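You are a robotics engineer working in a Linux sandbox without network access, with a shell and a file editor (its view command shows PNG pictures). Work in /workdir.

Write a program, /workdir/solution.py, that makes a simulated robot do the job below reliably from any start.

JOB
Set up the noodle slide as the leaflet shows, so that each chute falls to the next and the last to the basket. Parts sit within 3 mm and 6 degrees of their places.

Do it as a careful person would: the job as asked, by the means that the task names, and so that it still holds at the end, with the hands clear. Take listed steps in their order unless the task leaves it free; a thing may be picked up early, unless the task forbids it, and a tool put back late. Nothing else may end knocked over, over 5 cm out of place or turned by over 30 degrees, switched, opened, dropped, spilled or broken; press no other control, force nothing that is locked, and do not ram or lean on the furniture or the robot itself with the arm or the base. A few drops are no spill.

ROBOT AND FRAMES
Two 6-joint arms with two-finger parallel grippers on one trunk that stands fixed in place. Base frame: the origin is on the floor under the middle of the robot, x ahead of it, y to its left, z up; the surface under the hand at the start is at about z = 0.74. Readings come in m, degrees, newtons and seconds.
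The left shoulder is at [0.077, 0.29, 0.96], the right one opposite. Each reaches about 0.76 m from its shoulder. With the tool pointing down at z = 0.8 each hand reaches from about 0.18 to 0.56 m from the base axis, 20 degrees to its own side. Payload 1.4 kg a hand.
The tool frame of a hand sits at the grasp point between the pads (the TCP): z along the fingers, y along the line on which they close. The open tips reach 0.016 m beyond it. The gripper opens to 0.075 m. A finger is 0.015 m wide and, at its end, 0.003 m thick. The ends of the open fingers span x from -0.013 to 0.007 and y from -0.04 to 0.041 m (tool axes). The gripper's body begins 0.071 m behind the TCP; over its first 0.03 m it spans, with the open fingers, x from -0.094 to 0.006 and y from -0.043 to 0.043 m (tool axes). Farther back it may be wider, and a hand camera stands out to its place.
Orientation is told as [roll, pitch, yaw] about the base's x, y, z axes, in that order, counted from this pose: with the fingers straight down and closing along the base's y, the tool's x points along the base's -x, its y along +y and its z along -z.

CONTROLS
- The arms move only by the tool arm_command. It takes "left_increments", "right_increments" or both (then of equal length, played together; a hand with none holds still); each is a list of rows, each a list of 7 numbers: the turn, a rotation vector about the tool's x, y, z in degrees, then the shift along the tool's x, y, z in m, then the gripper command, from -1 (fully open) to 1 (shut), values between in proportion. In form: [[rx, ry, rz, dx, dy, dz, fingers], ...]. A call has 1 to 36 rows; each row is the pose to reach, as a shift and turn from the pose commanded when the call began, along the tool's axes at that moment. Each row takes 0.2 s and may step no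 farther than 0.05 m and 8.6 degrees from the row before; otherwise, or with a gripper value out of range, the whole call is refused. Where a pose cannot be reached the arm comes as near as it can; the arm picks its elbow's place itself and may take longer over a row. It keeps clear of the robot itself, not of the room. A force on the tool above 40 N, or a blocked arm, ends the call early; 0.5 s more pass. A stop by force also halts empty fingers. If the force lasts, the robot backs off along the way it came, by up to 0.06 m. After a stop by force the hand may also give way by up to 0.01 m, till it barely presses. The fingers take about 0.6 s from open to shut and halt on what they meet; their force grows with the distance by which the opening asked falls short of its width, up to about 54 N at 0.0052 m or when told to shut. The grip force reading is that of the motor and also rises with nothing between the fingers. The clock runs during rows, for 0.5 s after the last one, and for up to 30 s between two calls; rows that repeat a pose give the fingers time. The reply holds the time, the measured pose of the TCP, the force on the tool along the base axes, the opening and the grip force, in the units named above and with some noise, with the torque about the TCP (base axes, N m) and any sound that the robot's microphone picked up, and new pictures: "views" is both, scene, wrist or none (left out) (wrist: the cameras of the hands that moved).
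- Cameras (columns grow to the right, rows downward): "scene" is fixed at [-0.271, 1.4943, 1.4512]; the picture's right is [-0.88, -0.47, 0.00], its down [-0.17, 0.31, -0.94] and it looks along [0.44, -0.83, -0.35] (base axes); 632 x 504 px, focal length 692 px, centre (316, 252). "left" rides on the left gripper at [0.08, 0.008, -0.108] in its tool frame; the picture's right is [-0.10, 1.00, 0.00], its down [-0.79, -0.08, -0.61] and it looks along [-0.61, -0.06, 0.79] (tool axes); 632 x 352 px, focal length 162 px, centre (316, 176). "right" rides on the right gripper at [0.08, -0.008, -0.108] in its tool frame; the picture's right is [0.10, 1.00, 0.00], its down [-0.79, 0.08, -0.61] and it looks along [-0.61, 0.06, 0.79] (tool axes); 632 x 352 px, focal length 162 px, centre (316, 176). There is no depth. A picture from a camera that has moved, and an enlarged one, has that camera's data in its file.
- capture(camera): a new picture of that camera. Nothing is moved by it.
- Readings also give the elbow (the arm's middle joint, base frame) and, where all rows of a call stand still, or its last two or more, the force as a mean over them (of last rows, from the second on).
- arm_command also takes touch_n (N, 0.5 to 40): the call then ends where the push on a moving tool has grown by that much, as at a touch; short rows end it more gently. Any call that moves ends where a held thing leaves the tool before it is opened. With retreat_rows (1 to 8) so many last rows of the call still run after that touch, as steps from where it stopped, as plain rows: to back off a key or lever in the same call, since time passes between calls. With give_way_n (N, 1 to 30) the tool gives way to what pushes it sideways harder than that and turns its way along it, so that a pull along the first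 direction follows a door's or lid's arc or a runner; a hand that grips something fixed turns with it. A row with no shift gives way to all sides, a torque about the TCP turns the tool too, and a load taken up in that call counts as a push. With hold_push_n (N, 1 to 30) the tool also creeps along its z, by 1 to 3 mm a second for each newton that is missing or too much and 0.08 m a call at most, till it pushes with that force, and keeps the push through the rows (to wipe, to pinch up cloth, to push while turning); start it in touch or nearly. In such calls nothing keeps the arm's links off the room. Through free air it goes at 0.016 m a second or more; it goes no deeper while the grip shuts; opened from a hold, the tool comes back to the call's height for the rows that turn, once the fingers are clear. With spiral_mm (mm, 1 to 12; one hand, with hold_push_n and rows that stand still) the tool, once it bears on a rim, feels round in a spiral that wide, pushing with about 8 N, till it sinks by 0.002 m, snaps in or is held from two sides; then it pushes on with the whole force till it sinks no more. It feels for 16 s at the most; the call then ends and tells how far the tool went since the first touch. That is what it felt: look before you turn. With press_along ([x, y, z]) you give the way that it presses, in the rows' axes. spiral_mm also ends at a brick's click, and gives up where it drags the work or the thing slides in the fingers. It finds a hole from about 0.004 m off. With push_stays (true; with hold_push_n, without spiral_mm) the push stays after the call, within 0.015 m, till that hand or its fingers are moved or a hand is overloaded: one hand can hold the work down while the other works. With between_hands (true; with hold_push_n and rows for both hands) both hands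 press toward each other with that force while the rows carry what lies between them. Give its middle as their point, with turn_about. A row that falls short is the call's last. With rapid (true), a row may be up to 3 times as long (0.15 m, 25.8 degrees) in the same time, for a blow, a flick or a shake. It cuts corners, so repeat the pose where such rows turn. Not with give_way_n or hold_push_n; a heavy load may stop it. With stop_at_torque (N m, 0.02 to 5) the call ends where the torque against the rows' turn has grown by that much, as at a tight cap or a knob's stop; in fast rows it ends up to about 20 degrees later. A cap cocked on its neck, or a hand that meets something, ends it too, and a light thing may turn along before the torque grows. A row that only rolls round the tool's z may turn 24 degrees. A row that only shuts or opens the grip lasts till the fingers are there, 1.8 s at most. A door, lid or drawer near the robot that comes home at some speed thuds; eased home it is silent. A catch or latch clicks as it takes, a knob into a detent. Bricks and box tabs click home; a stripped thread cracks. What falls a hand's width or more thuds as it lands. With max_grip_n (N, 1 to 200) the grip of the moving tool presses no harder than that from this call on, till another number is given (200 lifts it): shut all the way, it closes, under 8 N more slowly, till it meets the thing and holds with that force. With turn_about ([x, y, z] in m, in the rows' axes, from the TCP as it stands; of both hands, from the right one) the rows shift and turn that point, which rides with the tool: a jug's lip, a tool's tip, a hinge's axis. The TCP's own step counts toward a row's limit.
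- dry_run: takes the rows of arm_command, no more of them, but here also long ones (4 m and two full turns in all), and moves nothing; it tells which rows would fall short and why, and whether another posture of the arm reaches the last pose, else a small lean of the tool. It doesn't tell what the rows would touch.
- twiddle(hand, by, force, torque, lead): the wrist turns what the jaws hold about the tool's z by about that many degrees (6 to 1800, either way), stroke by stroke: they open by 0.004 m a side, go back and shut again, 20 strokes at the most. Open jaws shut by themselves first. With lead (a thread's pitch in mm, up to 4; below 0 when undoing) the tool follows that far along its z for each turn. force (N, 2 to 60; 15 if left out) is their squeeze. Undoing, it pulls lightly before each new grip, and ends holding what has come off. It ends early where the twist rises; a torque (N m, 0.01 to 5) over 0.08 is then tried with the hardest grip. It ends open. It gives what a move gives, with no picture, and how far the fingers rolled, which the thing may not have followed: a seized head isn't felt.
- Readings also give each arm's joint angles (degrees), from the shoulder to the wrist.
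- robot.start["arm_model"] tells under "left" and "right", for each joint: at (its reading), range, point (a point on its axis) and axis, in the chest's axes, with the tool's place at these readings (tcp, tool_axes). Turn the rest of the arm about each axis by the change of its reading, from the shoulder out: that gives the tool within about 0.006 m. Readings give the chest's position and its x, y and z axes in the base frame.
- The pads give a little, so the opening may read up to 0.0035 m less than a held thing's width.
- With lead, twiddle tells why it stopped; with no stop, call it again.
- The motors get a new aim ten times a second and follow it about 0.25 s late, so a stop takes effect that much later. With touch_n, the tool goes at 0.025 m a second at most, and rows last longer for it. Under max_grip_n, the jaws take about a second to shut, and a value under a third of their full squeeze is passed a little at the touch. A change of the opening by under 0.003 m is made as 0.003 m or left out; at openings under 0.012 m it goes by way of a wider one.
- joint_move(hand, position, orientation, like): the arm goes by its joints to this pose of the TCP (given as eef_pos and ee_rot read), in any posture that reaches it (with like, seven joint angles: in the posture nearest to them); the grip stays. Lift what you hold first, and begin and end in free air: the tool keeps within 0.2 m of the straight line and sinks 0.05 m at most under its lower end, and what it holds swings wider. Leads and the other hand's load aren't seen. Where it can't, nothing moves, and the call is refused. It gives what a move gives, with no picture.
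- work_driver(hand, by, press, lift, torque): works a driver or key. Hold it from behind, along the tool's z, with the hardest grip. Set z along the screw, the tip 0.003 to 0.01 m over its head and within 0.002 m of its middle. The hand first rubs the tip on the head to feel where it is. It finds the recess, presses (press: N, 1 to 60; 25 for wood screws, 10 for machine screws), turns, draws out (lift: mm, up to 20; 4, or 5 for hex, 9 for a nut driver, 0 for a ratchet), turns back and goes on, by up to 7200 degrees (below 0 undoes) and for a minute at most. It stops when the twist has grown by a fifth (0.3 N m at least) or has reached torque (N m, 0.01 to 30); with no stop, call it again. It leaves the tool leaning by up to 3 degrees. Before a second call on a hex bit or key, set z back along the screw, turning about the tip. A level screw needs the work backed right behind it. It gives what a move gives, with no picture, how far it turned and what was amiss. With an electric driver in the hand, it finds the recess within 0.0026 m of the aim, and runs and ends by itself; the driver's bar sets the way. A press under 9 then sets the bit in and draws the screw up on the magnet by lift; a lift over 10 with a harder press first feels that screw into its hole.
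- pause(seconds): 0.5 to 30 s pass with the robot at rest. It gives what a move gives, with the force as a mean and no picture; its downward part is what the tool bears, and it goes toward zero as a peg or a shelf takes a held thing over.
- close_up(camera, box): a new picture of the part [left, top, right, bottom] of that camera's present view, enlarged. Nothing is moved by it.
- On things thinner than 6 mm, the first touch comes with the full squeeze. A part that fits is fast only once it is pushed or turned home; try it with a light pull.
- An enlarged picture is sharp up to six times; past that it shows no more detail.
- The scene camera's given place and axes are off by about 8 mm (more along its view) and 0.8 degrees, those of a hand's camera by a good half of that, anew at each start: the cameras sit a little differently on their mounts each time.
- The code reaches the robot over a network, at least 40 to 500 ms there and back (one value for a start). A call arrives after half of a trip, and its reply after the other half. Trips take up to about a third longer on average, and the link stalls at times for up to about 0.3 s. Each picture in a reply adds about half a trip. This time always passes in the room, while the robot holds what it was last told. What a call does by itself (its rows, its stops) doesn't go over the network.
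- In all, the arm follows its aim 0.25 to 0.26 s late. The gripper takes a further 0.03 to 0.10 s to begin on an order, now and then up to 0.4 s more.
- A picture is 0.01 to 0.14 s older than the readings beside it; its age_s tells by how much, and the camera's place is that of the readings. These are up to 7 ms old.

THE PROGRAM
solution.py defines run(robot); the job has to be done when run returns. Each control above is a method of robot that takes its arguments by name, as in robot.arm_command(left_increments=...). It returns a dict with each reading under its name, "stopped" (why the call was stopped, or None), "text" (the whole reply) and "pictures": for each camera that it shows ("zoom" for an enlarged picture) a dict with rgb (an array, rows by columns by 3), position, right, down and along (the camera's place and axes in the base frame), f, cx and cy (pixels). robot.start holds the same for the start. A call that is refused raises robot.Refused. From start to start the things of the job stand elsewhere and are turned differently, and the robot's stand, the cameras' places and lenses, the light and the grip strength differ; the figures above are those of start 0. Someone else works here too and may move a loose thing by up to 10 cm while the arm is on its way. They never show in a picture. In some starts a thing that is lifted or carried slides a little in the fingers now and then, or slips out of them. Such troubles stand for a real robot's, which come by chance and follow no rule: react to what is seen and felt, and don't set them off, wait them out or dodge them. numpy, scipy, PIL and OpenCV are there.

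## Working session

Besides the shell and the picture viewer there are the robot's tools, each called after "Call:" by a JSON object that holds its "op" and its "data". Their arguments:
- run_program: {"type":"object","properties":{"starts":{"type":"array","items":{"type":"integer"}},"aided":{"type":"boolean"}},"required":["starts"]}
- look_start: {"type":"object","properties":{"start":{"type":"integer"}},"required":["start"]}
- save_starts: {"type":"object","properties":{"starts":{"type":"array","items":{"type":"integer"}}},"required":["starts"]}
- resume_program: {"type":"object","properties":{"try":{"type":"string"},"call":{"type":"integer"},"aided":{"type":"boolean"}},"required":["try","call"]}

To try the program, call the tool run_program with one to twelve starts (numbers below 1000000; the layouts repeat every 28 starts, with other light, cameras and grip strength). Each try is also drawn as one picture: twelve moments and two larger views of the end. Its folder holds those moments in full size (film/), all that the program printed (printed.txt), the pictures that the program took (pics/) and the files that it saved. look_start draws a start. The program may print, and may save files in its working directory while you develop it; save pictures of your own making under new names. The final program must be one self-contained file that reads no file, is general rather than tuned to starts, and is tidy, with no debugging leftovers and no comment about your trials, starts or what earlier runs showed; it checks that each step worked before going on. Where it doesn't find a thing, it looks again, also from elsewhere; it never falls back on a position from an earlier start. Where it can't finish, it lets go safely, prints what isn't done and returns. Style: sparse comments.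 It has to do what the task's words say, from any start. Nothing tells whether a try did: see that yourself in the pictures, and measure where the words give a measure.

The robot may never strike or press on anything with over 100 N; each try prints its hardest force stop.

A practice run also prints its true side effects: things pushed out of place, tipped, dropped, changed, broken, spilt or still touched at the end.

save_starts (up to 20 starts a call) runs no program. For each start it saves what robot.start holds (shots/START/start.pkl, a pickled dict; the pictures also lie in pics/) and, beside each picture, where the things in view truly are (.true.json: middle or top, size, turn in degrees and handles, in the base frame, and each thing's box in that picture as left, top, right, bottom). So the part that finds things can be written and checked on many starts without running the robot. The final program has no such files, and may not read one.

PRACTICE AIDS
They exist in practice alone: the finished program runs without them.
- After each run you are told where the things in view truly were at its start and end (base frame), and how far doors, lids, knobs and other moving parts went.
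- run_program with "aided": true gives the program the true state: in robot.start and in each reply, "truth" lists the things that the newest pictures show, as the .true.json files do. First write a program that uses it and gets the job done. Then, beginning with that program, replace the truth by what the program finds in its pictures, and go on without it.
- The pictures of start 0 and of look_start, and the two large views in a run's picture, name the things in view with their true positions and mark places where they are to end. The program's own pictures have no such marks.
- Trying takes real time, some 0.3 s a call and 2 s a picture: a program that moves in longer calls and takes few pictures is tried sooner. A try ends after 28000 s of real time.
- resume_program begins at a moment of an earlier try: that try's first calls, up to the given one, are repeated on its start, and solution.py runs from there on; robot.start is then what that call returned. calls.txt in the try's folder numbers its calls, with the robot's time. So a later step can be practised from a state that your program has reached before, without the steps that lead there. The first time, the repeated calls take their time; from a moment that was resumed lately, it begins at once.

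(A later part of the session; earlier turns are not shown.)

```bash
cd /workdir && sed -n 280,315p src/job.py; cat src/arm.py src/plan.py
```

```text
            self.rest(part)
            slot.part = part
        return True

    def review(self, views):
        """Goes through the slots, from the bottom up, to see which are filled."""
        for part in self.fitted():
            self.belief.loosen(part, spread([0.0005, 0.0005, 0.001], 1))
        self.look(views, [self.base] + self.fitted(), (10, 6, 3))
        for slot in self.slots:
            if slot.part and (slot.on and not slot.on.part or slot.part.seen > 60 and slot.part.match < 0.35 or not self.seated(slot, slot.part)):
                say('GONE', slot.name, slot.part.match, slot.part.seen)  #DBG
                self.forget(slot.part)
                slot.part, self.stale = None, True
        self.rest(*self.fitted())
        for slot in self.slots:
            if not slot.part and self.support(slot):
                self.take_stock(slot, views)

    # ---- handling

    def inspect(self, arm, part):
        """Measures a part from above, and sees whether its neighbours are still where they were."""
        centre = apply(part.T, part.shape.middle)
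        way = unit((centre - arm.root) * (1, 1, 0))
        above = np.r_[centre[:2], max(part.corners()[:, 2].max() + 0.07, TABLE + 0.14)]
        if not any(self.vantage(arm, above - back * way + rise * EZ, deg(math.atan2(way[1], way[0])), 0)
                   for back, rise in ((0.02, 0), (0.08, 0), (0.05, 0.1), (0.15, 0.05), (0.22, 0.1))):
            raise Setback('the %s cannot be looked at' % part.kind.name)
        before, view = part.T, arm.view(part.corners(0.02))
        turns = upright((0, 0, 0), rad([0, 30, -30] if len(part.kind.turns) == 4 else [0, 180] if part.kind is CHUTE else [0]))
        doubt = level_doubt(before, [0.005, 0.005, 0.0012], [1, 1, 6]) + spread(0, [0, 0, 8])
        settle([view], self.things, part, before @ turns, doubt, (40, 20, 8, 4))
        if part.match < 0.85:
            say('  tight', part.match, part.detail)  #DBG
            leaning = tumble([view], self.things, part)


# -------------------------------------------------------------------- the robot

class Setback(Exception):
    """A step that did not work out."""


def camera_of(picture):
    U, _, V = np.linalg.svd(np.c_[picture['right'], picture['down'], picture['along']])
    return pose(U @ V, picture['position'])


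class Eye:
    def __init__(self, robot, name, camera):
        self.robot, self.name, self.camera = robot, name, camera
        first = robot.start['pictures'][name]
        self.whole = View(first, camera, grey_of(first['rgb']))

    def picture(self, box):
        return self.robot.close_up(camera=self.name, box=box)['pictures']['zoom']


class Joints(Body):
    """The tool's pose by the joints' readings, whose errors are learnt."""

    def __init__(self, arm):
        super().__init__(None)
        self.arm, self.read, self.error = arm, np.zeros(6), np.zeros(6)

    def step(self, d):
        self.error = self.error + d
        self.T = self.arm.fk(self.read + self.error)

    def lever(self, place):
        return carried(inv(self.T) @ place) @ self.arm.jacobian(self.read + self.error)


class Arm(Chain):
    """Angles are the true ones: the readings with the learnt errors put right."""
    FLEX = spread(0.0008, 0.2)
    BALLS = [(1, (0.02, 0, 0.17), 0.06), (2, (0.04, 0, 0.29), 0.06), (2, (0.11, 0, 0.324), 0.05),
             (2, (0.19, 0, 0.324), 0.05), (2, (0.265, 0, 0.324), 0.055), (3, (0.3, 0, 0.36), 0.045),
             (3, (0.339, 0, 0.384), 0.05)]

    def __init__(self, robot, side, belief):
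        self.robot, self.side, self.belief, self.sign = robot, side, belief, 1 if side == 'left' else -1
        super().__init__(self.sign)
        self.joints = belief.add(Joints(self), np.eye(6) * rad(2) ** 2)
        self.hand = belief.add(Body(np.eye(4), PALM, self.joints), self.FLEX)
        self.fingers = belief.add(Body(np.eye(4), None, self.hand), spread(0.0006, 0.3))
        self.note(robot.start)
        self.aim, self.opening, self.held, self.held_width = self.reading, OPEN, None, 0.0
        self.mount = inv(self.reading) @ camera_of(robot.start['pictures'][side])
        self.eye = Eye(robot, side, belief.add(Body(self.mount, None, self.hand), spread(0.004, 0.5)))
        self.parking = rad([25 * self.sign, -35, 25, 25, 0, 0])

    @property
    def q(self):
        return self.joints.read + self.joints.error

    @property
    def tool(self):
        return self.fingers.place()

    @property
    def target(self):
        return self.fk(self.ik(self.aim) + self.joints.error) @ self.hand.T @ self.fingers.T

    def solve(self, tools):
        """Joint angles that come as near to the tool poses as the joints allow."""
        q = self.ik(tools @ inv(self.hand.T @ self.fingers.T), math.cos(rad(12)))
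        return np.clip(q, self.LOW + self.joints.error + rad(1), self.HIGH + self.joints.error - rad(1))

    def note(self, reply):
        turn = Rotation.from_euler('xyz', reply[self.side + '_ee_rot'], degrees=True).as_matrix()
        self.width, self.force = reply[self.side + '_width'], np.array(reply[self.side + '_ft_force'])
        self.fingers.shape = fingers_shape(self.width)
        before = self.joints.read
        self.read(pose(turn @ TOOL_DOWN, reply[self.side + '_eef_pos']))
        keep = 0.95 * math.exp(-norm(self.joints.read - before) / rad(25))
        self.hand.T = blend(np.eye(4), self.hand.T, keep)
        self.belief.loosen(self.hand, (1 - keep ** 2) * self.FLEX, keep)

    def read(self, T):
        q = self.ik(T)
        self.reading, self.joints.read = T, q if np.isfinite(q).all() else self.joints.read
        self.joints.step(0)

    def balls(self, q, width):
        """Balls that fill the arm and the hand, for rows of joint angles."""
        links, (centres, radii) = self.links(q), hand_balls(width)
        centres = [apply(links[k], [point]) for k, point, _ in self.BALLS] + [apply(links[-1] @ self.HOME, centres)]
        return np.concatenate(centres, -2), np.r_[[r for _, _, r in self.BALLS], radii]

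    def view(self, points=None, box=None):
        picture = self.eye.picture(box or self.eye.whole.box_round(points))
        self.read(camera_of(picture) @ inv(self.mount))
        return View(picture, self.eye.camera, self.eye.whole.grey, [self.hand, self.fingers])

    def send(self, poses, **options):
        """Rows toward poses as they would be read."""
        fingers = 1 - 2 * self.opening / OPEN
        rows = [[float(v) for v in (*deg(d[3:]), *d[:3], fingers)] for d in offset(self.aim, np.array(poses))]
        try:
            reply = self.robot.arm_command(**{self.side + '_increments': rows}, **options)
        except self.robot.Refused as why:
            raise Setback(why)
        self.note(reply)
        self.aim = self.reading if reply['stopped'] else poses[-1]
        if reply['stopped']:
            raise Setback(reply['stopped'])

    def rows(self, start, path, pace):
        """Rows along a path of joint angles, easing in and out."""
        path = np.concatenate([np.linspace(a, b, int(np.abs(b - a).max() / rad(3)) + 2)[1:]
                               for a, b in zip([self.ik(start) + self.joints.error, *path], path)])
        poses = np.r_[[start], self.fk(path - self.joints.error)]
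        gaps = offset(poses[:-1], poses[1:])
        length = np.r_[0, np.cumsum(np.maximum(norm(gaps[:, :3]), norm(gaps[:, 3:]) / rad(200)) / pace + 1e-9)]
        count = int(length[-1]) + (3 if length[-1] > 0.7 else 1)
        speed = np.minimum(np.minimum(np.arange(count) + 1, np.arange(count)[::-1] + 1), 3)
        s = np.interp(np.cumsum(speed) / speed.sum() * length[-1], length, np.arange(len(length)))
        k = np.minimum(s.astype(int), len(gaps) - 1)
        return list(nudge(poses[k], gaps[k] * (s - k)[:, None]))

    def follow(self, *legs, pace=0.03, rest=4, **options):
        """Goes along paths of joint angles, one after the other, and comes to rest."""
        rows = [self.aim]
        for leg in legs:
            rows += self.rows(rows[-1], leg, pace)
        rows = rows[1:] + rows[-1:] * rest
        for k in range(0, len(rows), 36):
            self.send(rows[k:k + 36], **options)
        lag = offset(self.aim, self.reading)
        if norm(lag[:3]) > 0.02 or norm(lag[3:]) > rad(5):
            say('LAG', mmdeg(lag))  #DBG
            self.aim = self.reading
            raise Setback('the arm fell short')

    def straight(self, *tools, **options):
        """Goes in straight lines through tool poses."""
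        tools = [self.target, *tools]
        self.follow(*[self.solve(blend(a, b, np.linspace(0, 1, 7)[1:])) for a, b in zip(tools, tools[1:])], **options)

    def grip(self, opening, force=200):
        self.opening = opening
        self.send([self.aim] * 4, max_grip_n=force)


# ---------------------------------------------------------------------- planning

BACK, LIFT, SAG, HOP = 0.06, 0.028, 0.015, 7.0
FURNITURE = [solid(2000, 2000, 0, 1000 * TABLE), solid(168, 450, 0, 868), rod(60, 0, 2000),
             rod(70, 0, 1000, (60, 300)), rod(70, 0, 1000, (60, -300))]


def gaps(arm, q, width, solids, load=None):
    """The room left round the arm, the hand and its load, for rows of joint angles."""
    (centres, radii), n = arm.balls(q, width), len(arm.BALLS)
    groups = [(centres[:, :n], radii[:n]), (centres[:, n:], radii[n:])]
    if load:
        skin = apply(arm.fk(q) @ load.T, load.kind.skin)
        groups += [(skin, 0.005), (skin - SAG * EZ, 0.005)]
    return np.min([clearance(c, r, solids) for c, r in groups], 0)


def rate(arm, tools, openings, entry, solids):
    """The cost of working at each tool pose: coming or going along the fingers, and straight up or down."""
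    ways = [tools, moved(tools, 0.006 * EZ), moved(tools, (entry + LIFT) * EZ), tools @ shift(z=-BACK / 2), tools @ shift(z=-BACK)]
    q, cost = arm.ik(np.stack(ways, 1)), np.full(len(tools), np.inf)
    margin = arm.margin(q).min(1)
    for opening in np.unique(openings):
        k = np.flatnonzero((margin > rad(3)) & (openings == opening))
        if len(k):
            gap = gaps(arm, q[k].reshape(-1, 6), opening, solids).reshape(len(k), -1)
            tight = ramp(gap[:, 1:].min(1), 0.01, 0) ** 2 + ramp(margin[k], rad(18), rad(3)) ** 2
            tight += ramp(q[k, :, 2].min(1), rad(-38), rad(-67)) ** 2
            cost[k] = np.where(gap.min(1) > 0, 5 * tight, np.inf)
    return cost


def grasp_costs(arm, kind, T, solids, dearest=np.inf):
    costs, k = np.full(len(kind.costs), np.inf), kind.costs < dearest
    costs[k] = rate(arm, T @ kind.grasps[k], kind.openings[k], kind.entry, solids) + kind.costs[k] / 2
    return costs


def by_family(kind, costs):
    """The least cost among grasps that the part's symmetry makes alike."""
    least = np.full(kind.family.max() + 1, np.inf)
    np.minimum.at(least, kind.family, costs)
    return least


def spots(part, things, rests):
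    """Free places, spread over the trays and the table's front, where a part can be set down."""
    kind, others = part.kind, [t for t in things if t is not part]
    solids, out = [block for t in others for block in t.solids()], []
    for rest in rests:
        span = 2 * math.pi / (len(kind.turns) if abs(rest[2, 2]) > 0.99 else 1)
        for yaw in np.arange(0, span - 0.01, rad(45)):
            places = grid(np.arange(0.29, 0.62, 0.02), np.arange(-0.5, 0.51, 0.02), [TABLE])
            places[:, 2] = [level_at(p, others) for p in places]
            poses = upright(places, yaw) @ rest
            skin = apply(poses, kind.skin)
            strip = (places[:, 0] < 0.38) & (np.abs(places[:, 1]) < 0.35) & (skin[..., 0].min(1) > 0.26)
            usable = np.where(places[:, 2] > TABLE, places[:, 2] < TABLE + 0.01, strip)
            room = clearance(skin + 0.001 * EZ, 0, solids)
            skin[..., 2] = TABLE + 0.04
            free = np.where(usable & (room > 0), clearance(skin, 0, solids, 0.06), 0)
            for _ in range(8):
                k = free.argmax()
                if free[k] > 0.015:
                    out.append(poses[k])
                    free[norm(places - places[k]) < 0.11] = 0
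    return out


def plan(arms, things, parts, slot, shunned=()):
    """The first stage of the cheapest way of one of the parts to the slot: part, arm, grasp, and a stop if it needs one."""
    best = np.inf, None
    for rests, dearest, content in (0, 1, 1.5), (0, 9, HOP + 1), (1, 3, 3 * HOP), (4, 9, 0):
        for part in parts:
            kind, solids = part.kind, FURNITURE + [block for t in things if t is not part for block in t.solids()]
            poses = [part.place(), slot] + spots(part, things, kind.rests[:rests] if kind is not RISER else [])
            costs = np.array([[grasp_costs(arm, kind, T, solids, dearest) for T in poses] for arm in arms])
            costs[:, 1] += 3 * HOP * kind.rough
            for arm, grasp in shunned:
                costs[arms.index(arm), 0] += 6 * (norm(offset(grasp, part.place() @ kind.grasps) * [30, 30, 30, 3, 3, 3]) < 1)
            least = np.array([[by_family(kind, row) for row in rows] for rows in costs])
            stage = np.array([(least[:, [k]] + least).min((0, 2)) for k in range(len(poses))]) + HOP
            left = csgraph.dijkstra(np.where(np.isfinite(stage), stage, 0), indices=1)
            total = costs[:, :1] + least[..., kind.family] + np.r_[np.inf, left[1:]][:, None]
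            a, k, g = np.unravel_index(total.argmin(), total.shape)
            best = min(best, (total[a, k, g], (part, arms[a], g, poses[k] if k > 1 else None)), key=lambda b: b[0])
            if rests and best[0] < content:
                break
        if best[0] < content:
            break
    return best


def route(arm, goal, width, solids, margin, rng):
    """Joint angles to pass through on a clear way to the goal, or None."""
    load, count, ends = arm.held, 240, np.array([arm.q, goal])
    stir = rng.normal(size=(count, 6)) * rad([15, 25, 20, 10, 15, 15]) * rng.uniform(0.1, 1, (count, 1))
    stir[:, 1] = -np.abs(stir[:, 1])
    stir[:, 3] -= (stir[:, 1] + stir[:, 2]) * rng.uniform(0.3, 1, count)
    nodes = ends[0] + np.outer(rng.uniform(-0.5, 1.5, count).clip(0, 1), ends[1] - ends[0]) + stir
    ways_out = np.r_[np.outer([0.03, 0.06, 0.09], EZ), rng.uniform((-0.09, -0.06, 0), (0.02, 0.06, 0.1), (12, 3))]
    nodes = np.concatenate([nodes, *arm.ik(moved(arm.fk(ends), ways_out[:, None]))])
    nodes = nodes[arm.margin(nodes) > rad(6)]
    tips, room = arm.fk(ends)[:, :3, 3], gaps(arm, ends, width, solids, load) - 0.002

    def tipped(q):
        return tilt_of(arm.fk(q) @ load.T) if load and load.kind is DISH else np.zeros(len(q))

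    def clear(q):
        need = (room + 10 * margin * norm(arm.fk(q)[:, None, :3, 3] - tips)).min(1).clip(max=margin)
        return (gaps(arm, q, width, solids, load) >= need) & (tipped(q) < tipped(ends).max() + rad(15))

    nodes = np.r_[ends, nodes[clear(nodes)]]
    places = arm.fk(nodes)[:, :3, 3]
    length = norm(places[:, None] - places) + 0.15 * norm(nodes[:, None] - nodes)
    low = ramp(places[:, 2] - TABLE, 0.13, 0.05)
    cost, checked = length + 0.04 + 1.5 * (low[:, None] + low) * norm(places[:, None, :2] - places[:, :2]), set()
    for _ in range(400):
        far, onward = csgraph.dijkstra(cost, indices=1, return_predecessors=True)
        if not np.isfinite(far[0]):
            break
        path = [0]
        while path[-1] != 1:
            path.append(onward[path[-1]])
        for a, b in zip(path, path[1:]):
            if (a, b) not in checked and not clear(np.linspace(nodes[a], nodes[b], int(length[a, b] / 0.012) + 3)).all():
                cost[a, b] = cost[b, a] = np.inf
                cost[[a, b]] += 0.03
                cost[:, [a, b]] += 0.03
                break
            checked.add((a, b))
        else:
            return nodes[path[1:]]
```

```bash
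cd /workdir && cat src/fit.py src/dev.py
```

```text
# ------------------------------------------------- fitting shapes to pictures

def spread(metres, degrees):
    """Covariance of a pose, along and about its own axes."""
    return np.diag(np.r_[np.broadcast_to(metres, 3), rad(np.broadcast_to(degrees, 3))] ** 2)


def carried(D):
    """Maps a small motion of a frame to that of a frame fixed to it at D."""
    R, (x, y, z), out = D[:3, :3].T, D[:3, 3], np.zeros((6, 6))
    out[:3, :3], out[:3, 3:], out[3:, 3:] = R, R @ np.array([[0, z, -y], [-z, 0, x], [y, -x, 0]]), R
    return out


def felt_at(D, doubt):
    return carried(D) @ doubt @ carried(D).T


def level_doubt(T, metres, degrees):
    """A doubt given along and about the room's axes, in those of the pose T."""
    return felt_at(pose(T[:3, :3]), spread(metres, degrees))


class Body:
    """A pose, maybe riding on another body."""

    def __init__(self, T, shape=None, parent=None):
        self.T, self.shape, self.parent = T, shape, parent
        self.match, self.detail, self.seen = 0.0, 0.0, 0

    def place(self):
        return self.T if self.parent is None else self.parent.place() @ self.T

    def chain(self):
        return [self] + (self.parent.chain() if self.parent else [])

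    def step(self, d):
        self.T = nudge(self.T, d)

    def lever(self, place):
        return carried(inv(self.place()) @ place)

    def corners(self, margin=0.0):
        return apply(self.place(), self.shape.middle + CORNERS * (self.shape.high - self.shape.middle + margin))


class View:
    """A picture taken by a camera, which is a body; `screen` holds what of the robot may be in the way."""

    def __init__(self, picture, camera, grey, screen=()):
        self.rgb, self.camera, self.grey, self.screen = picture['rgb'], camera, grey, list(screen)
        self.f, self.centre = picture['f'], np.array([picture['cx'], picture['cy']]) - 0.5
        self.size = np.array(self.rgb.shape[1::-1])
        self.n = picture.get('n')  #DBG
        self.smooth = cv2.GaussianBlur(self.rgb.astype(np.float32), (0, 0), 0.7)

    def pixels(self, X):
        return self.centre + self.f * X[..., :2] / np.maximum(X[..., 2:], 1e-3)

    def project(self, P):
        return self.pixels(apply(inv(self.camera.place()), P))

    def rays(self, pixels):
        d = (np.asarray(pixels, float) - self.centre) / self.f
        return np.concatenate([d, np.ones(d.shape[:-1] + (1,))], -1)

    def on_level(self, pixels, z):
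        T = self.camera.place()
        d = self.rays(pixels) @ T[:3, :3].T
        return T[:3, 3] + d * ((z - T[2, 3]) / np.minimum(d[..., 2:], -1e-6))

    def inside(self, pixels, border=0):
        return ((pixels >= border) & (pixels <= self.size - 1 - border)).all(-1)

    def box_round(self, points):
        """The smallest sharp part of the view that holds the points."""
        p = np.clip(self.project(points), 0, self.size)
        half = self.size / 2 * np.clip((np.ptp(p, axis=0) / self.size).max(), 1 / 6, 1)
        middle = np.clip((p.min(0) + p.max(0)) / 2, half, self.size - half)
        return [int(round(v)) for v in (*(middle - half), *(middle + half))]

    def trace(self, rays, bodies):
        """Depth and paint of what each ray meets first."""
        depth, paint = np.full(len(rays), np.inf), np.zeros(len(rays), int)
        camera = self.camera.place()
        for body in list(bodies) + self.screen:
            D = inv(body.place()) @ camera
            local = rays @ D[:3, :3].T
            step = 1 / np.where(np.abs(local) < 1e-9, 1e-9, local)
            a, b = (body.shape.low - D[:3, 3]) * step, (body.shape.high - D[:3, 3]) * step
            near = np.flatnonzero(np.maximum(np.minimum(a, b).max(1), 0) <= np.maximum(a, b).min(1))
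            for i in np.array_split(near, len(near) // 4000 + 1) if len(near) else ():
                d, tri = cast(D[:3, 3], local[i], body.shape.tris)
                wins = d < depth[i]
                depth[i[wins]], paint[i[wins]] = d[wins], body.shape.paint[tri[wins]]
        return depth, paint


class Outline:
    """Points on a body's visible edges in a view, and the picture's edges near them."""

    def __init__(self, view, body, bodies, spacing=4.0):
        self.view, self.body = view, body
        shape, D = body.shape, inv(view.camera.place()) @ body.place()
        facing = (shape.normals * (inv(D)[:3, 3] - shape.ends[:, :1])).sum(2) > 0
        rim = facing[:, 0] != facing[:, 1]
        edges = np.flatnonzero(rim | facing.all(1) & shape.crease)
        ends = apply(D, shape.ends[edges])
        length = norm(ends[:, 1] - ends[:, 0]) * view.f / np.maximum(ends[..., 2].min(1), 0.08)
        count = np.ceil(length / spacing).astype(int)
        e = np.repeat(edges, count)
        s = (np.arange(len(e)) - np.repeat(np.cumsum(count) - count, count) + 0.5) / np.repeat(count, count)
        along = shape.ends[e, 1] - shape.ends[e, 0]
        P = shape.ends[e, 0] + s[:, None] * along
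        X = apply(D, P)
        p = view.pixels(X)
        tangent = view.pixels(apply(D, P + 1e-4 * unit(along))) - p
        normal = unit(tangent)[:, ::-1] * [1, -1]
        face = np.where(facing[e, 0], 0, 1)
        into = view.pixels(apply(D, P + 1e-4 * shape.inward[e, face])) - p
        normal *= np.where((normal * into).sum(1) > 0, -1, 1)[:, None]
        cell = np.c_[np.floor(p / (0.7 * spacing)), np.round(1.3 * normal)]
        keep = np.flatnonzero((X[:, 2] > 0.03) & view.inside(p, 3))
        if len(keep):
            keep = keep[view.trace(view.rays(p[keep]), bodies)[0] > X[keep, 2] - 0.0008]
            keep = keep[np.unique(cell[keep], axis=0, return_index=True)[1]]
        faint = ~rim[e] & (shape.sides[e, 0] == shape.sides[e, 1])
        if len(keep):
            i, j = keep[spatial.cKDTree(p[keep]).query_pairs(4.5, output_type='ndarray')].T
            gap = np.abs(((p[i] - p[j]) * normal[i]).sum(1))
            crowded = (np.abs((normal[i] * normal[j]).sum(1)) > 0.9) & (gap > 0.6) & (gap < 3.2)
            keep = keep[~(faint[keep] & np.isin(keep, np.r_[i[crowded], j[crowded]]))]
        self.P, self.p, self.normal, self.rim = P[keep], p[keep], normal[keep], rim[e[keep]]
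        self.sheen = int(0.002 * view.f / max(D[2, 3], 0.1))  # so far in, a glossy flank mirrors its surroundings
        beside = np.concatenate([self.p - 2 * self.normal, self.p + 2 * self.normal])
        self.inner, self.outer = view.trace(view.rays(beside), bodies if len(keep) else [])[1].reshape(2, -1)

    def __len__(self):
        return len(self.P)

    def search(self, reach):
        """The likeliest edges on each normal: where they lie, and how well they suit."""
        t = np.arange(-reach - 3 - self.sheen, reach + 4, dtype=np.float32)
        line = self.p[:, None] + t[:, None] * self.normal[:, None]
        side = self.normal[:, None, ::-1] * [1, -1]
        colour = sum(cv2.remap(self.view.smooth, (line + k * side).astype(np.float32), None, cv2.INTER_LINEAR,
                               borderMode=cv2.BORDER_REPLICATE) for k in (-1.5, 0, 1.5)) / 3
        painted = self.paint_suits(colour)
        t, line, colour = t[self.sheen:], line[:, self.sheen:], colour[:, self.sheen:]
        slope = norm(colour[:, 3:-1] - colour[:, 1:-3]) / 2
        before, at, after = slope[:, :-2], slope[:, 1:-1], slope[:, 2:]
        contrast = at / (2.5 + 0.03 * colour[:, 3:-3].mean(2))
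        suits = np.where((at > before) & (at >= after), contrast ** 3 / (1 + contrast ** 3), 0)
        suits *= painted * self.view.inside(line[:, 3:-3], 2)
        where = t[3:-3] + 0.5 * (before - after) / np.minimum(before - 2 * at + after, -1e-6)
        best = np.argsort(-suits, axis=1)[:, :max(5, reach // 4)]
        self.where, self.suits = np.take_along_axis(where, best, 1), np.take_along_axis(suits, best, 1)

    def paint_suits(self, colour):
        like, rows = likeness(colour, self.view.grey), np.arange(len(colour))
        inner, outer, k = self.inner[:, None], self.outer[:, None], self.sheen
        own, shade = like[rows, :, self.inner], 0.6 * ramp(colour.max(2), 75, 45)
        within = np.where(inner == OTHER, 0.5, np.maximum(own[:, k + 1:-5], 0.6 * own[:, 1:-5 - k] * self.rim[:, None]))
        foreign = 1 - own[:, k + 5:-1] * np.where(np.isin(inner, (WHITE, CREAM, BLACK)), 0.5, 1)
        beyond = np.where(outer == OTHER, foreign, like[rows, k + 5:-1, self.outer])
        return (0.05 + 0.95 * np.maximum(within, shade[:, k + 1:-5])) * (0.25 + 0.75 * np.maximum(beyond, shade[:, k + 5:-1]))

    def linearise(self):
        """How far each point has moved along its normal, and the derivative by the body's pose."""
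        D = inv(self.view.camera.place()) @ self.body.place()
        X = apply(D, self.P)
        z = np.maximum(X[:, 2:], 1e-2)
        g = np.c_[self.normal, -(self.normal * X[:, :2] / z).sum(1)] * self.view.f / z @ D[:3, :3]
        return ((self.view.pixels(X) - self.p) * self.normal).sum(1), np.c_[g, np.cross(self.P, g)]

    def pull(self, now, width):
        """Weight of each point, and the way to the edge that it most likely belongs to."""
        gap = self.where - now[..., None]
        w = self.suits * np.exp(-0.5 * (gap / np.reshape(width, (-1, 1))) ** 2)
        total = w.sum(-1)
        return total / (total + 0.15), (w * gap).sum(-1) / (total + 1e-9)

    def trust(self, width):
        """Neighbouring points err together, so each counts for less than one."""
        return 1 / ((0.5 + 0.3 * width) ** 2 * max(4.0, len(self) / 40))


def outlines_of(views, bodies, sought, reach):
    outlines = [o for o in (Outline(v, b, bodies) for v in views for b in sought) if len(o)]
    for outline in outlines:
        outline.search(reach)
    return outlines


def grade(sought, outlines):
    for body in sought:
        own = [o for o in outlines if o.body is body]
        weight = np.concatenate([o.pull(o.linearise()[0], 1.0)[0] for o in own] + [[0]])
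        rim = np.concatenate([o.rim for o in own] + [[True]])
        body.seen, body.match, body.detail = rim.sum(), np.mean(weight[rim] > 0.5), weight.mean()


def motion(body, place, free):
    """How a frame at `place` that is fixed to the body moves with each of the free bodies."""
    out = np.zeros((6, 6 * len(free)))
    for link in body.chain() if body else ():
        if link in free:
            k = 6 * free.index(link)
            out[:, k:k + 6] = link.lever(place)
    return out


def fit(views, bodies, sought, free, doubt, reaches, rounds=5):
    """Moves the free bodies till the sought ones suit the views. Gives the step and the new doubt."""
    stiffness, taken = inv(doubt), np.zeros(len(doubt))
    for stage, reach in enumerate(reaches):
        outlines = outlines_of(views, bodies, sought, reach)
        levers = [motion(o.body, o.body.place(), free) - motion(o.view.camera, o.body.place(), free) for o in outlines]
        limits = [1.5 + 2 * np.sqrt(np.abs((J @ (M @ inv(stiffness) @ M.T) * J).sum(1)))
                  for M, (_, J) in zip(levers, map(Outline.linearise, outlines))]
        last = reaches[stage + 1] / 3 if stage + 1 < len(reaches) else 0.8
        for widest in np.geomspace(reach / 2, last, rounds):
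            H, b = stiffness.copy(), -stiffness @ taken
            for outline, M, limit in zip(outlines, levers, limits):
                now, J = outline.linearise()
                width = np.minimum(limit, widest)
                weight, gap = outline.pull(now, width)
                weight *= outline.trust(width)
                H += M.T @ (J.T @ (J * weight[:, None])) @ M
                b += M.T @ (J.T @ (weight * gap))
            doubt = inv(H)
            step = doubt @ b
            taken += step
            for body, d in zip(free, step.reshape(-1, 6)):
                body.step(d)
    grade(sought, outlines)
    return taken, (doubt + doubt.T) / 2


def cast_about(views, bodies, body, doubt, reach, starts=40):
    """Moves one body to the best of the poses that are reached from many starts within its doubt."""
    outlines = outlines_of(views, bodies, [body], reach)
    slopes, stiffness = [o.linearise()[1] for o in outlines], inv(doubt)
    x = np.random.default_rng(0).multivariate_normal(np.zeros(6), doubt, starts)
    x[0] = 0
    for width in np.geomspace(reach / 5, 1.5, 10):
        H, b = np.tile(stiffness, (starts, 1, 1)), -x @ stiffness
        worth = (x * b).sum(1) / 2
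        for outline, J in zip(outlines, slopes):
            weight, gap = outline.pull(x @ J.T, width)
            worth += weight.sum(1) / 2
            weight *= outline.trust(width)
            H += (J.T * weight[:, None]) @ J
            b += (weight * gap) @ J
        x = x + np.linalg.solve(H, b[..., None])[..., 0]
    body.step(x[worth.argmax()])


class Belief:
    """The joint doubt of all uncertain bodies: a Kalman filter on their poses."""

    def __init__(self):
        self.bodies, self.doubt = [], np.zeros((0, 0))

    def rows(self, bodies):
        return np.array([6 * self.bodies.index(b) + k for b in bodies for k in range(6)], int)

    def add(self, body, doubt):
        self.drop(body)
        self.bodies = self.bodies + [body]
        self.doubt = np.pad(self.doubt, (0, 6))
        self.loosen(body, doubt)
        return body

    def drop(self, *bodies):
        others = [b for b in self.bodies if b not in bodies]
        self.bodies, self.doubt = others, self.doubt[np.ix_(*[self.rows(others)] * 2)]

    def loosen(self, body, doubt, keep=1.0):
        rows = self.rows([body])
        self.doubt[rows] *= keep
        self.doubt[:, rows] *= keep
        self.doubt[np.ix_(rows, rows)] += doubt

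    def lever(self, body, frame):
        return motion(body, body.place(), self.bodies) - motion(frame, body.place(), self.bodies)

    def doubt_of(self, body, frame=None):
        M = self.lever(body, frame)
        return M @ self.doubt @ M.T

    def hang(self, body, parent):
        """Gives a body another parent, leaving it where it is."""
        F = np.eye(len(self.doubt))
        F[self.rows([body])] = self.lever(body, parent)
        self.doubt = F @ self.doubt @ F.T
        body.T, body.parent = inv(parent.place()) @ body.place() if parent else body.place(), parent
        self.loosen(body, spread(2e-5, 0.002))

    def freeze(self, body):
        """A copy that stays behind, yet still profits from what is learnt later."""
        copy = self.add(Body(np.eye(4), parent=body), np.zeros((6, 6)))
        self.hang(copy, None)
        return copy

    def save(self):
        return self.bodies, self.doubt.copy(), [dict(vars(b)) for b in self.bodies]

    def restore(self, saved):
        self.bodies, self.doubt = saved[0], saved[1].copy()
        for body, state in zip(self.bodies, saved[2]):
            vars(body).update(state)

    def fit(self, views, bodies, sought, reaches):
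        links = [link for body in [v.camera for v in views] + list(sought) for link in body.chain()]
        free = [b for b in self.bodies if b in links]
        rows = self.rows(free)
        before = self.doubt[np.ix_(rows, rows)]
        taken, after = fit(views, bodies, sought, free, before, reaches)
        gain = np.linalg.solve(before, self.doubt[rows]).T
        for body, d in zip(self.bodies, (gain @ taken).reshape(-1, 6)):
            if body not in free:
                body.step(d)
        self.doubt = self.doubt - gain @ (before - after) @ gain.T
        self.doubt = (self.doubt + self.doubt.T) / 2


import pickle as _pickle, time as _time, io as _io
np.set_printoptions(precision=2,suppress=True,linewidth=220)
_LOG=[None]; _T0=_time.time(); DEV={'rounds':9,'calls':0,'pics':0,'truth':{}, 'time':0}
def say(*a):
    if _LOG[0] is None: _LOG[0]=open(DEV.get('logname','log.txt'),'w')
    print('[%d p%d %ds]'%(DEV['calls'],DEV['pics'],_time.time()-_T0),*[round(float(x),2) if isinstance(x,(float,np.floating)) else x for x in a],file=_LOG[0],flush=True)
def mmdeg(d): return (np.asarray(d)*[1000,1000,1000,57.3,57.3,57.3]).round(1)
def sd(C): return mmdeg(np.sqrt(np.diag(C)))
def where(T): return '(%.0f %.0f %.0f y%.0f t%.0f)'%(*(1000*T[:3,3]),deg(yaw_of(T)),deg(tilt_of(T)))
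def keep(name,x): DEV.setdefault('kept',{}).setdefault(name,[]).append(x)
class Recorder:
    def __init__(s,robot):
        s.robot,s.start,s.Refused,s.out=robot,robot.start,robot.Refused,open('calls.pkl','wb'); s.write('start',{},robot.start)
    def write(s,name,kw,r):
        d=dict(r); d['pictures']={k:{**p,'rgb':None} for k,p in (r.get('pictures') or {}).items()}
        _pickle.dump((name,kw,d),s.out); s.out.flush()
        if r.get('truth'): DEV['truth']=r['truth']
    def __getattr__(s,name):
        def call(**kw):
            r=getattr(s.robot,name)(**kw); DEV['calls']+=1; DEV['pics']+=len(r.get('pictures') or {}); s.write(name,kw,r)
            for p in (r.get('pictures') or {}).values(): p['n']=DEV['calls']
            if name=='arm_command':
                t=[l for l in r['text'].split('\n') if not l.startswith(('left_','right_','time','chest')) and 'joints allow' not in l and 'stops so far' not in l]
                if t or r['stopped']: say('  NOTE',r['stopped'],str(t)[:300])
            return r
        return call
PATIENCE=8
_run=run
def run(robot):
    try: _run(robot if DEV.get('replay') else Recorder(robot))
    except BaseException:
        import traceback; say(traceback.format_exc()); raise
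    finally:
        if 'kept' in DEV and not DEV.get('replay'): _pickle.dump(DEV['kept'],open('kept.pkl','wb'))
_NAMES={'post':'post piece','cup':'dipping cup','dish':'spring onion dish','pump':'water pump','basket':'noodle basket','chute':'bamboo chute','riser':'riser pipe','base':'noodle slide base'}
def true_of(part,base):
    """estimate minus truth, in the base's frame"""
    T=DEV['truth']; ts=[t for v in (T.values() if isinstance(T,dict) else [T]) for t in (v['things'] if isinstance(v,dict) else v)] if T else []
    for t in ts:
        if t['name']==_NAMES['base']: DEV['tb']=t
    ts=[t for t in ts if t['name']==_NAMES.get(part.kind.name)]
    if not ts or 'tb' not in DEV: return ''
    B=upright((*DEV['tb']['centre'][:2],0.74),rad(DEV['tb']['yaw'])); P=B@inv(base.place())@part.place(); c=apply(P,part.shape.middle)
    t=min(ts,key=lambda t:norm(c-t['centre']))
    return 'ERR(%.0f %.0f %.0f y%.0f t%.0f/%s)'%(*(1000*(c-t['centre'])),wrap(deg(yaw_of(P))-t['yaw'],360/len(part.kind.turns)),deg(tilt_of(P)),t.get('tilt'))
def snap(job,views,sought):
    if DEV.get('replay'): return
    if 'snaps' not in DEV: DEV['snaps']=open('snaps.pkl','wb')
    for v in views:
        scr=[('palm' if b.shape is PALM else 'cam' if b.shape is CAMERA_HOUSING else 2*abs(b.shape.points[:,1]).min(),b.place()) for b in v.screen]
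        _pickle.dump((v.n,v.camera.place(),v.f,v.centre,v.grey,scr,[(t.kind.name,t.place(),t in sought) for t in job.things]),DEV['snaps'])
    DEV['snaps'].flush()
```

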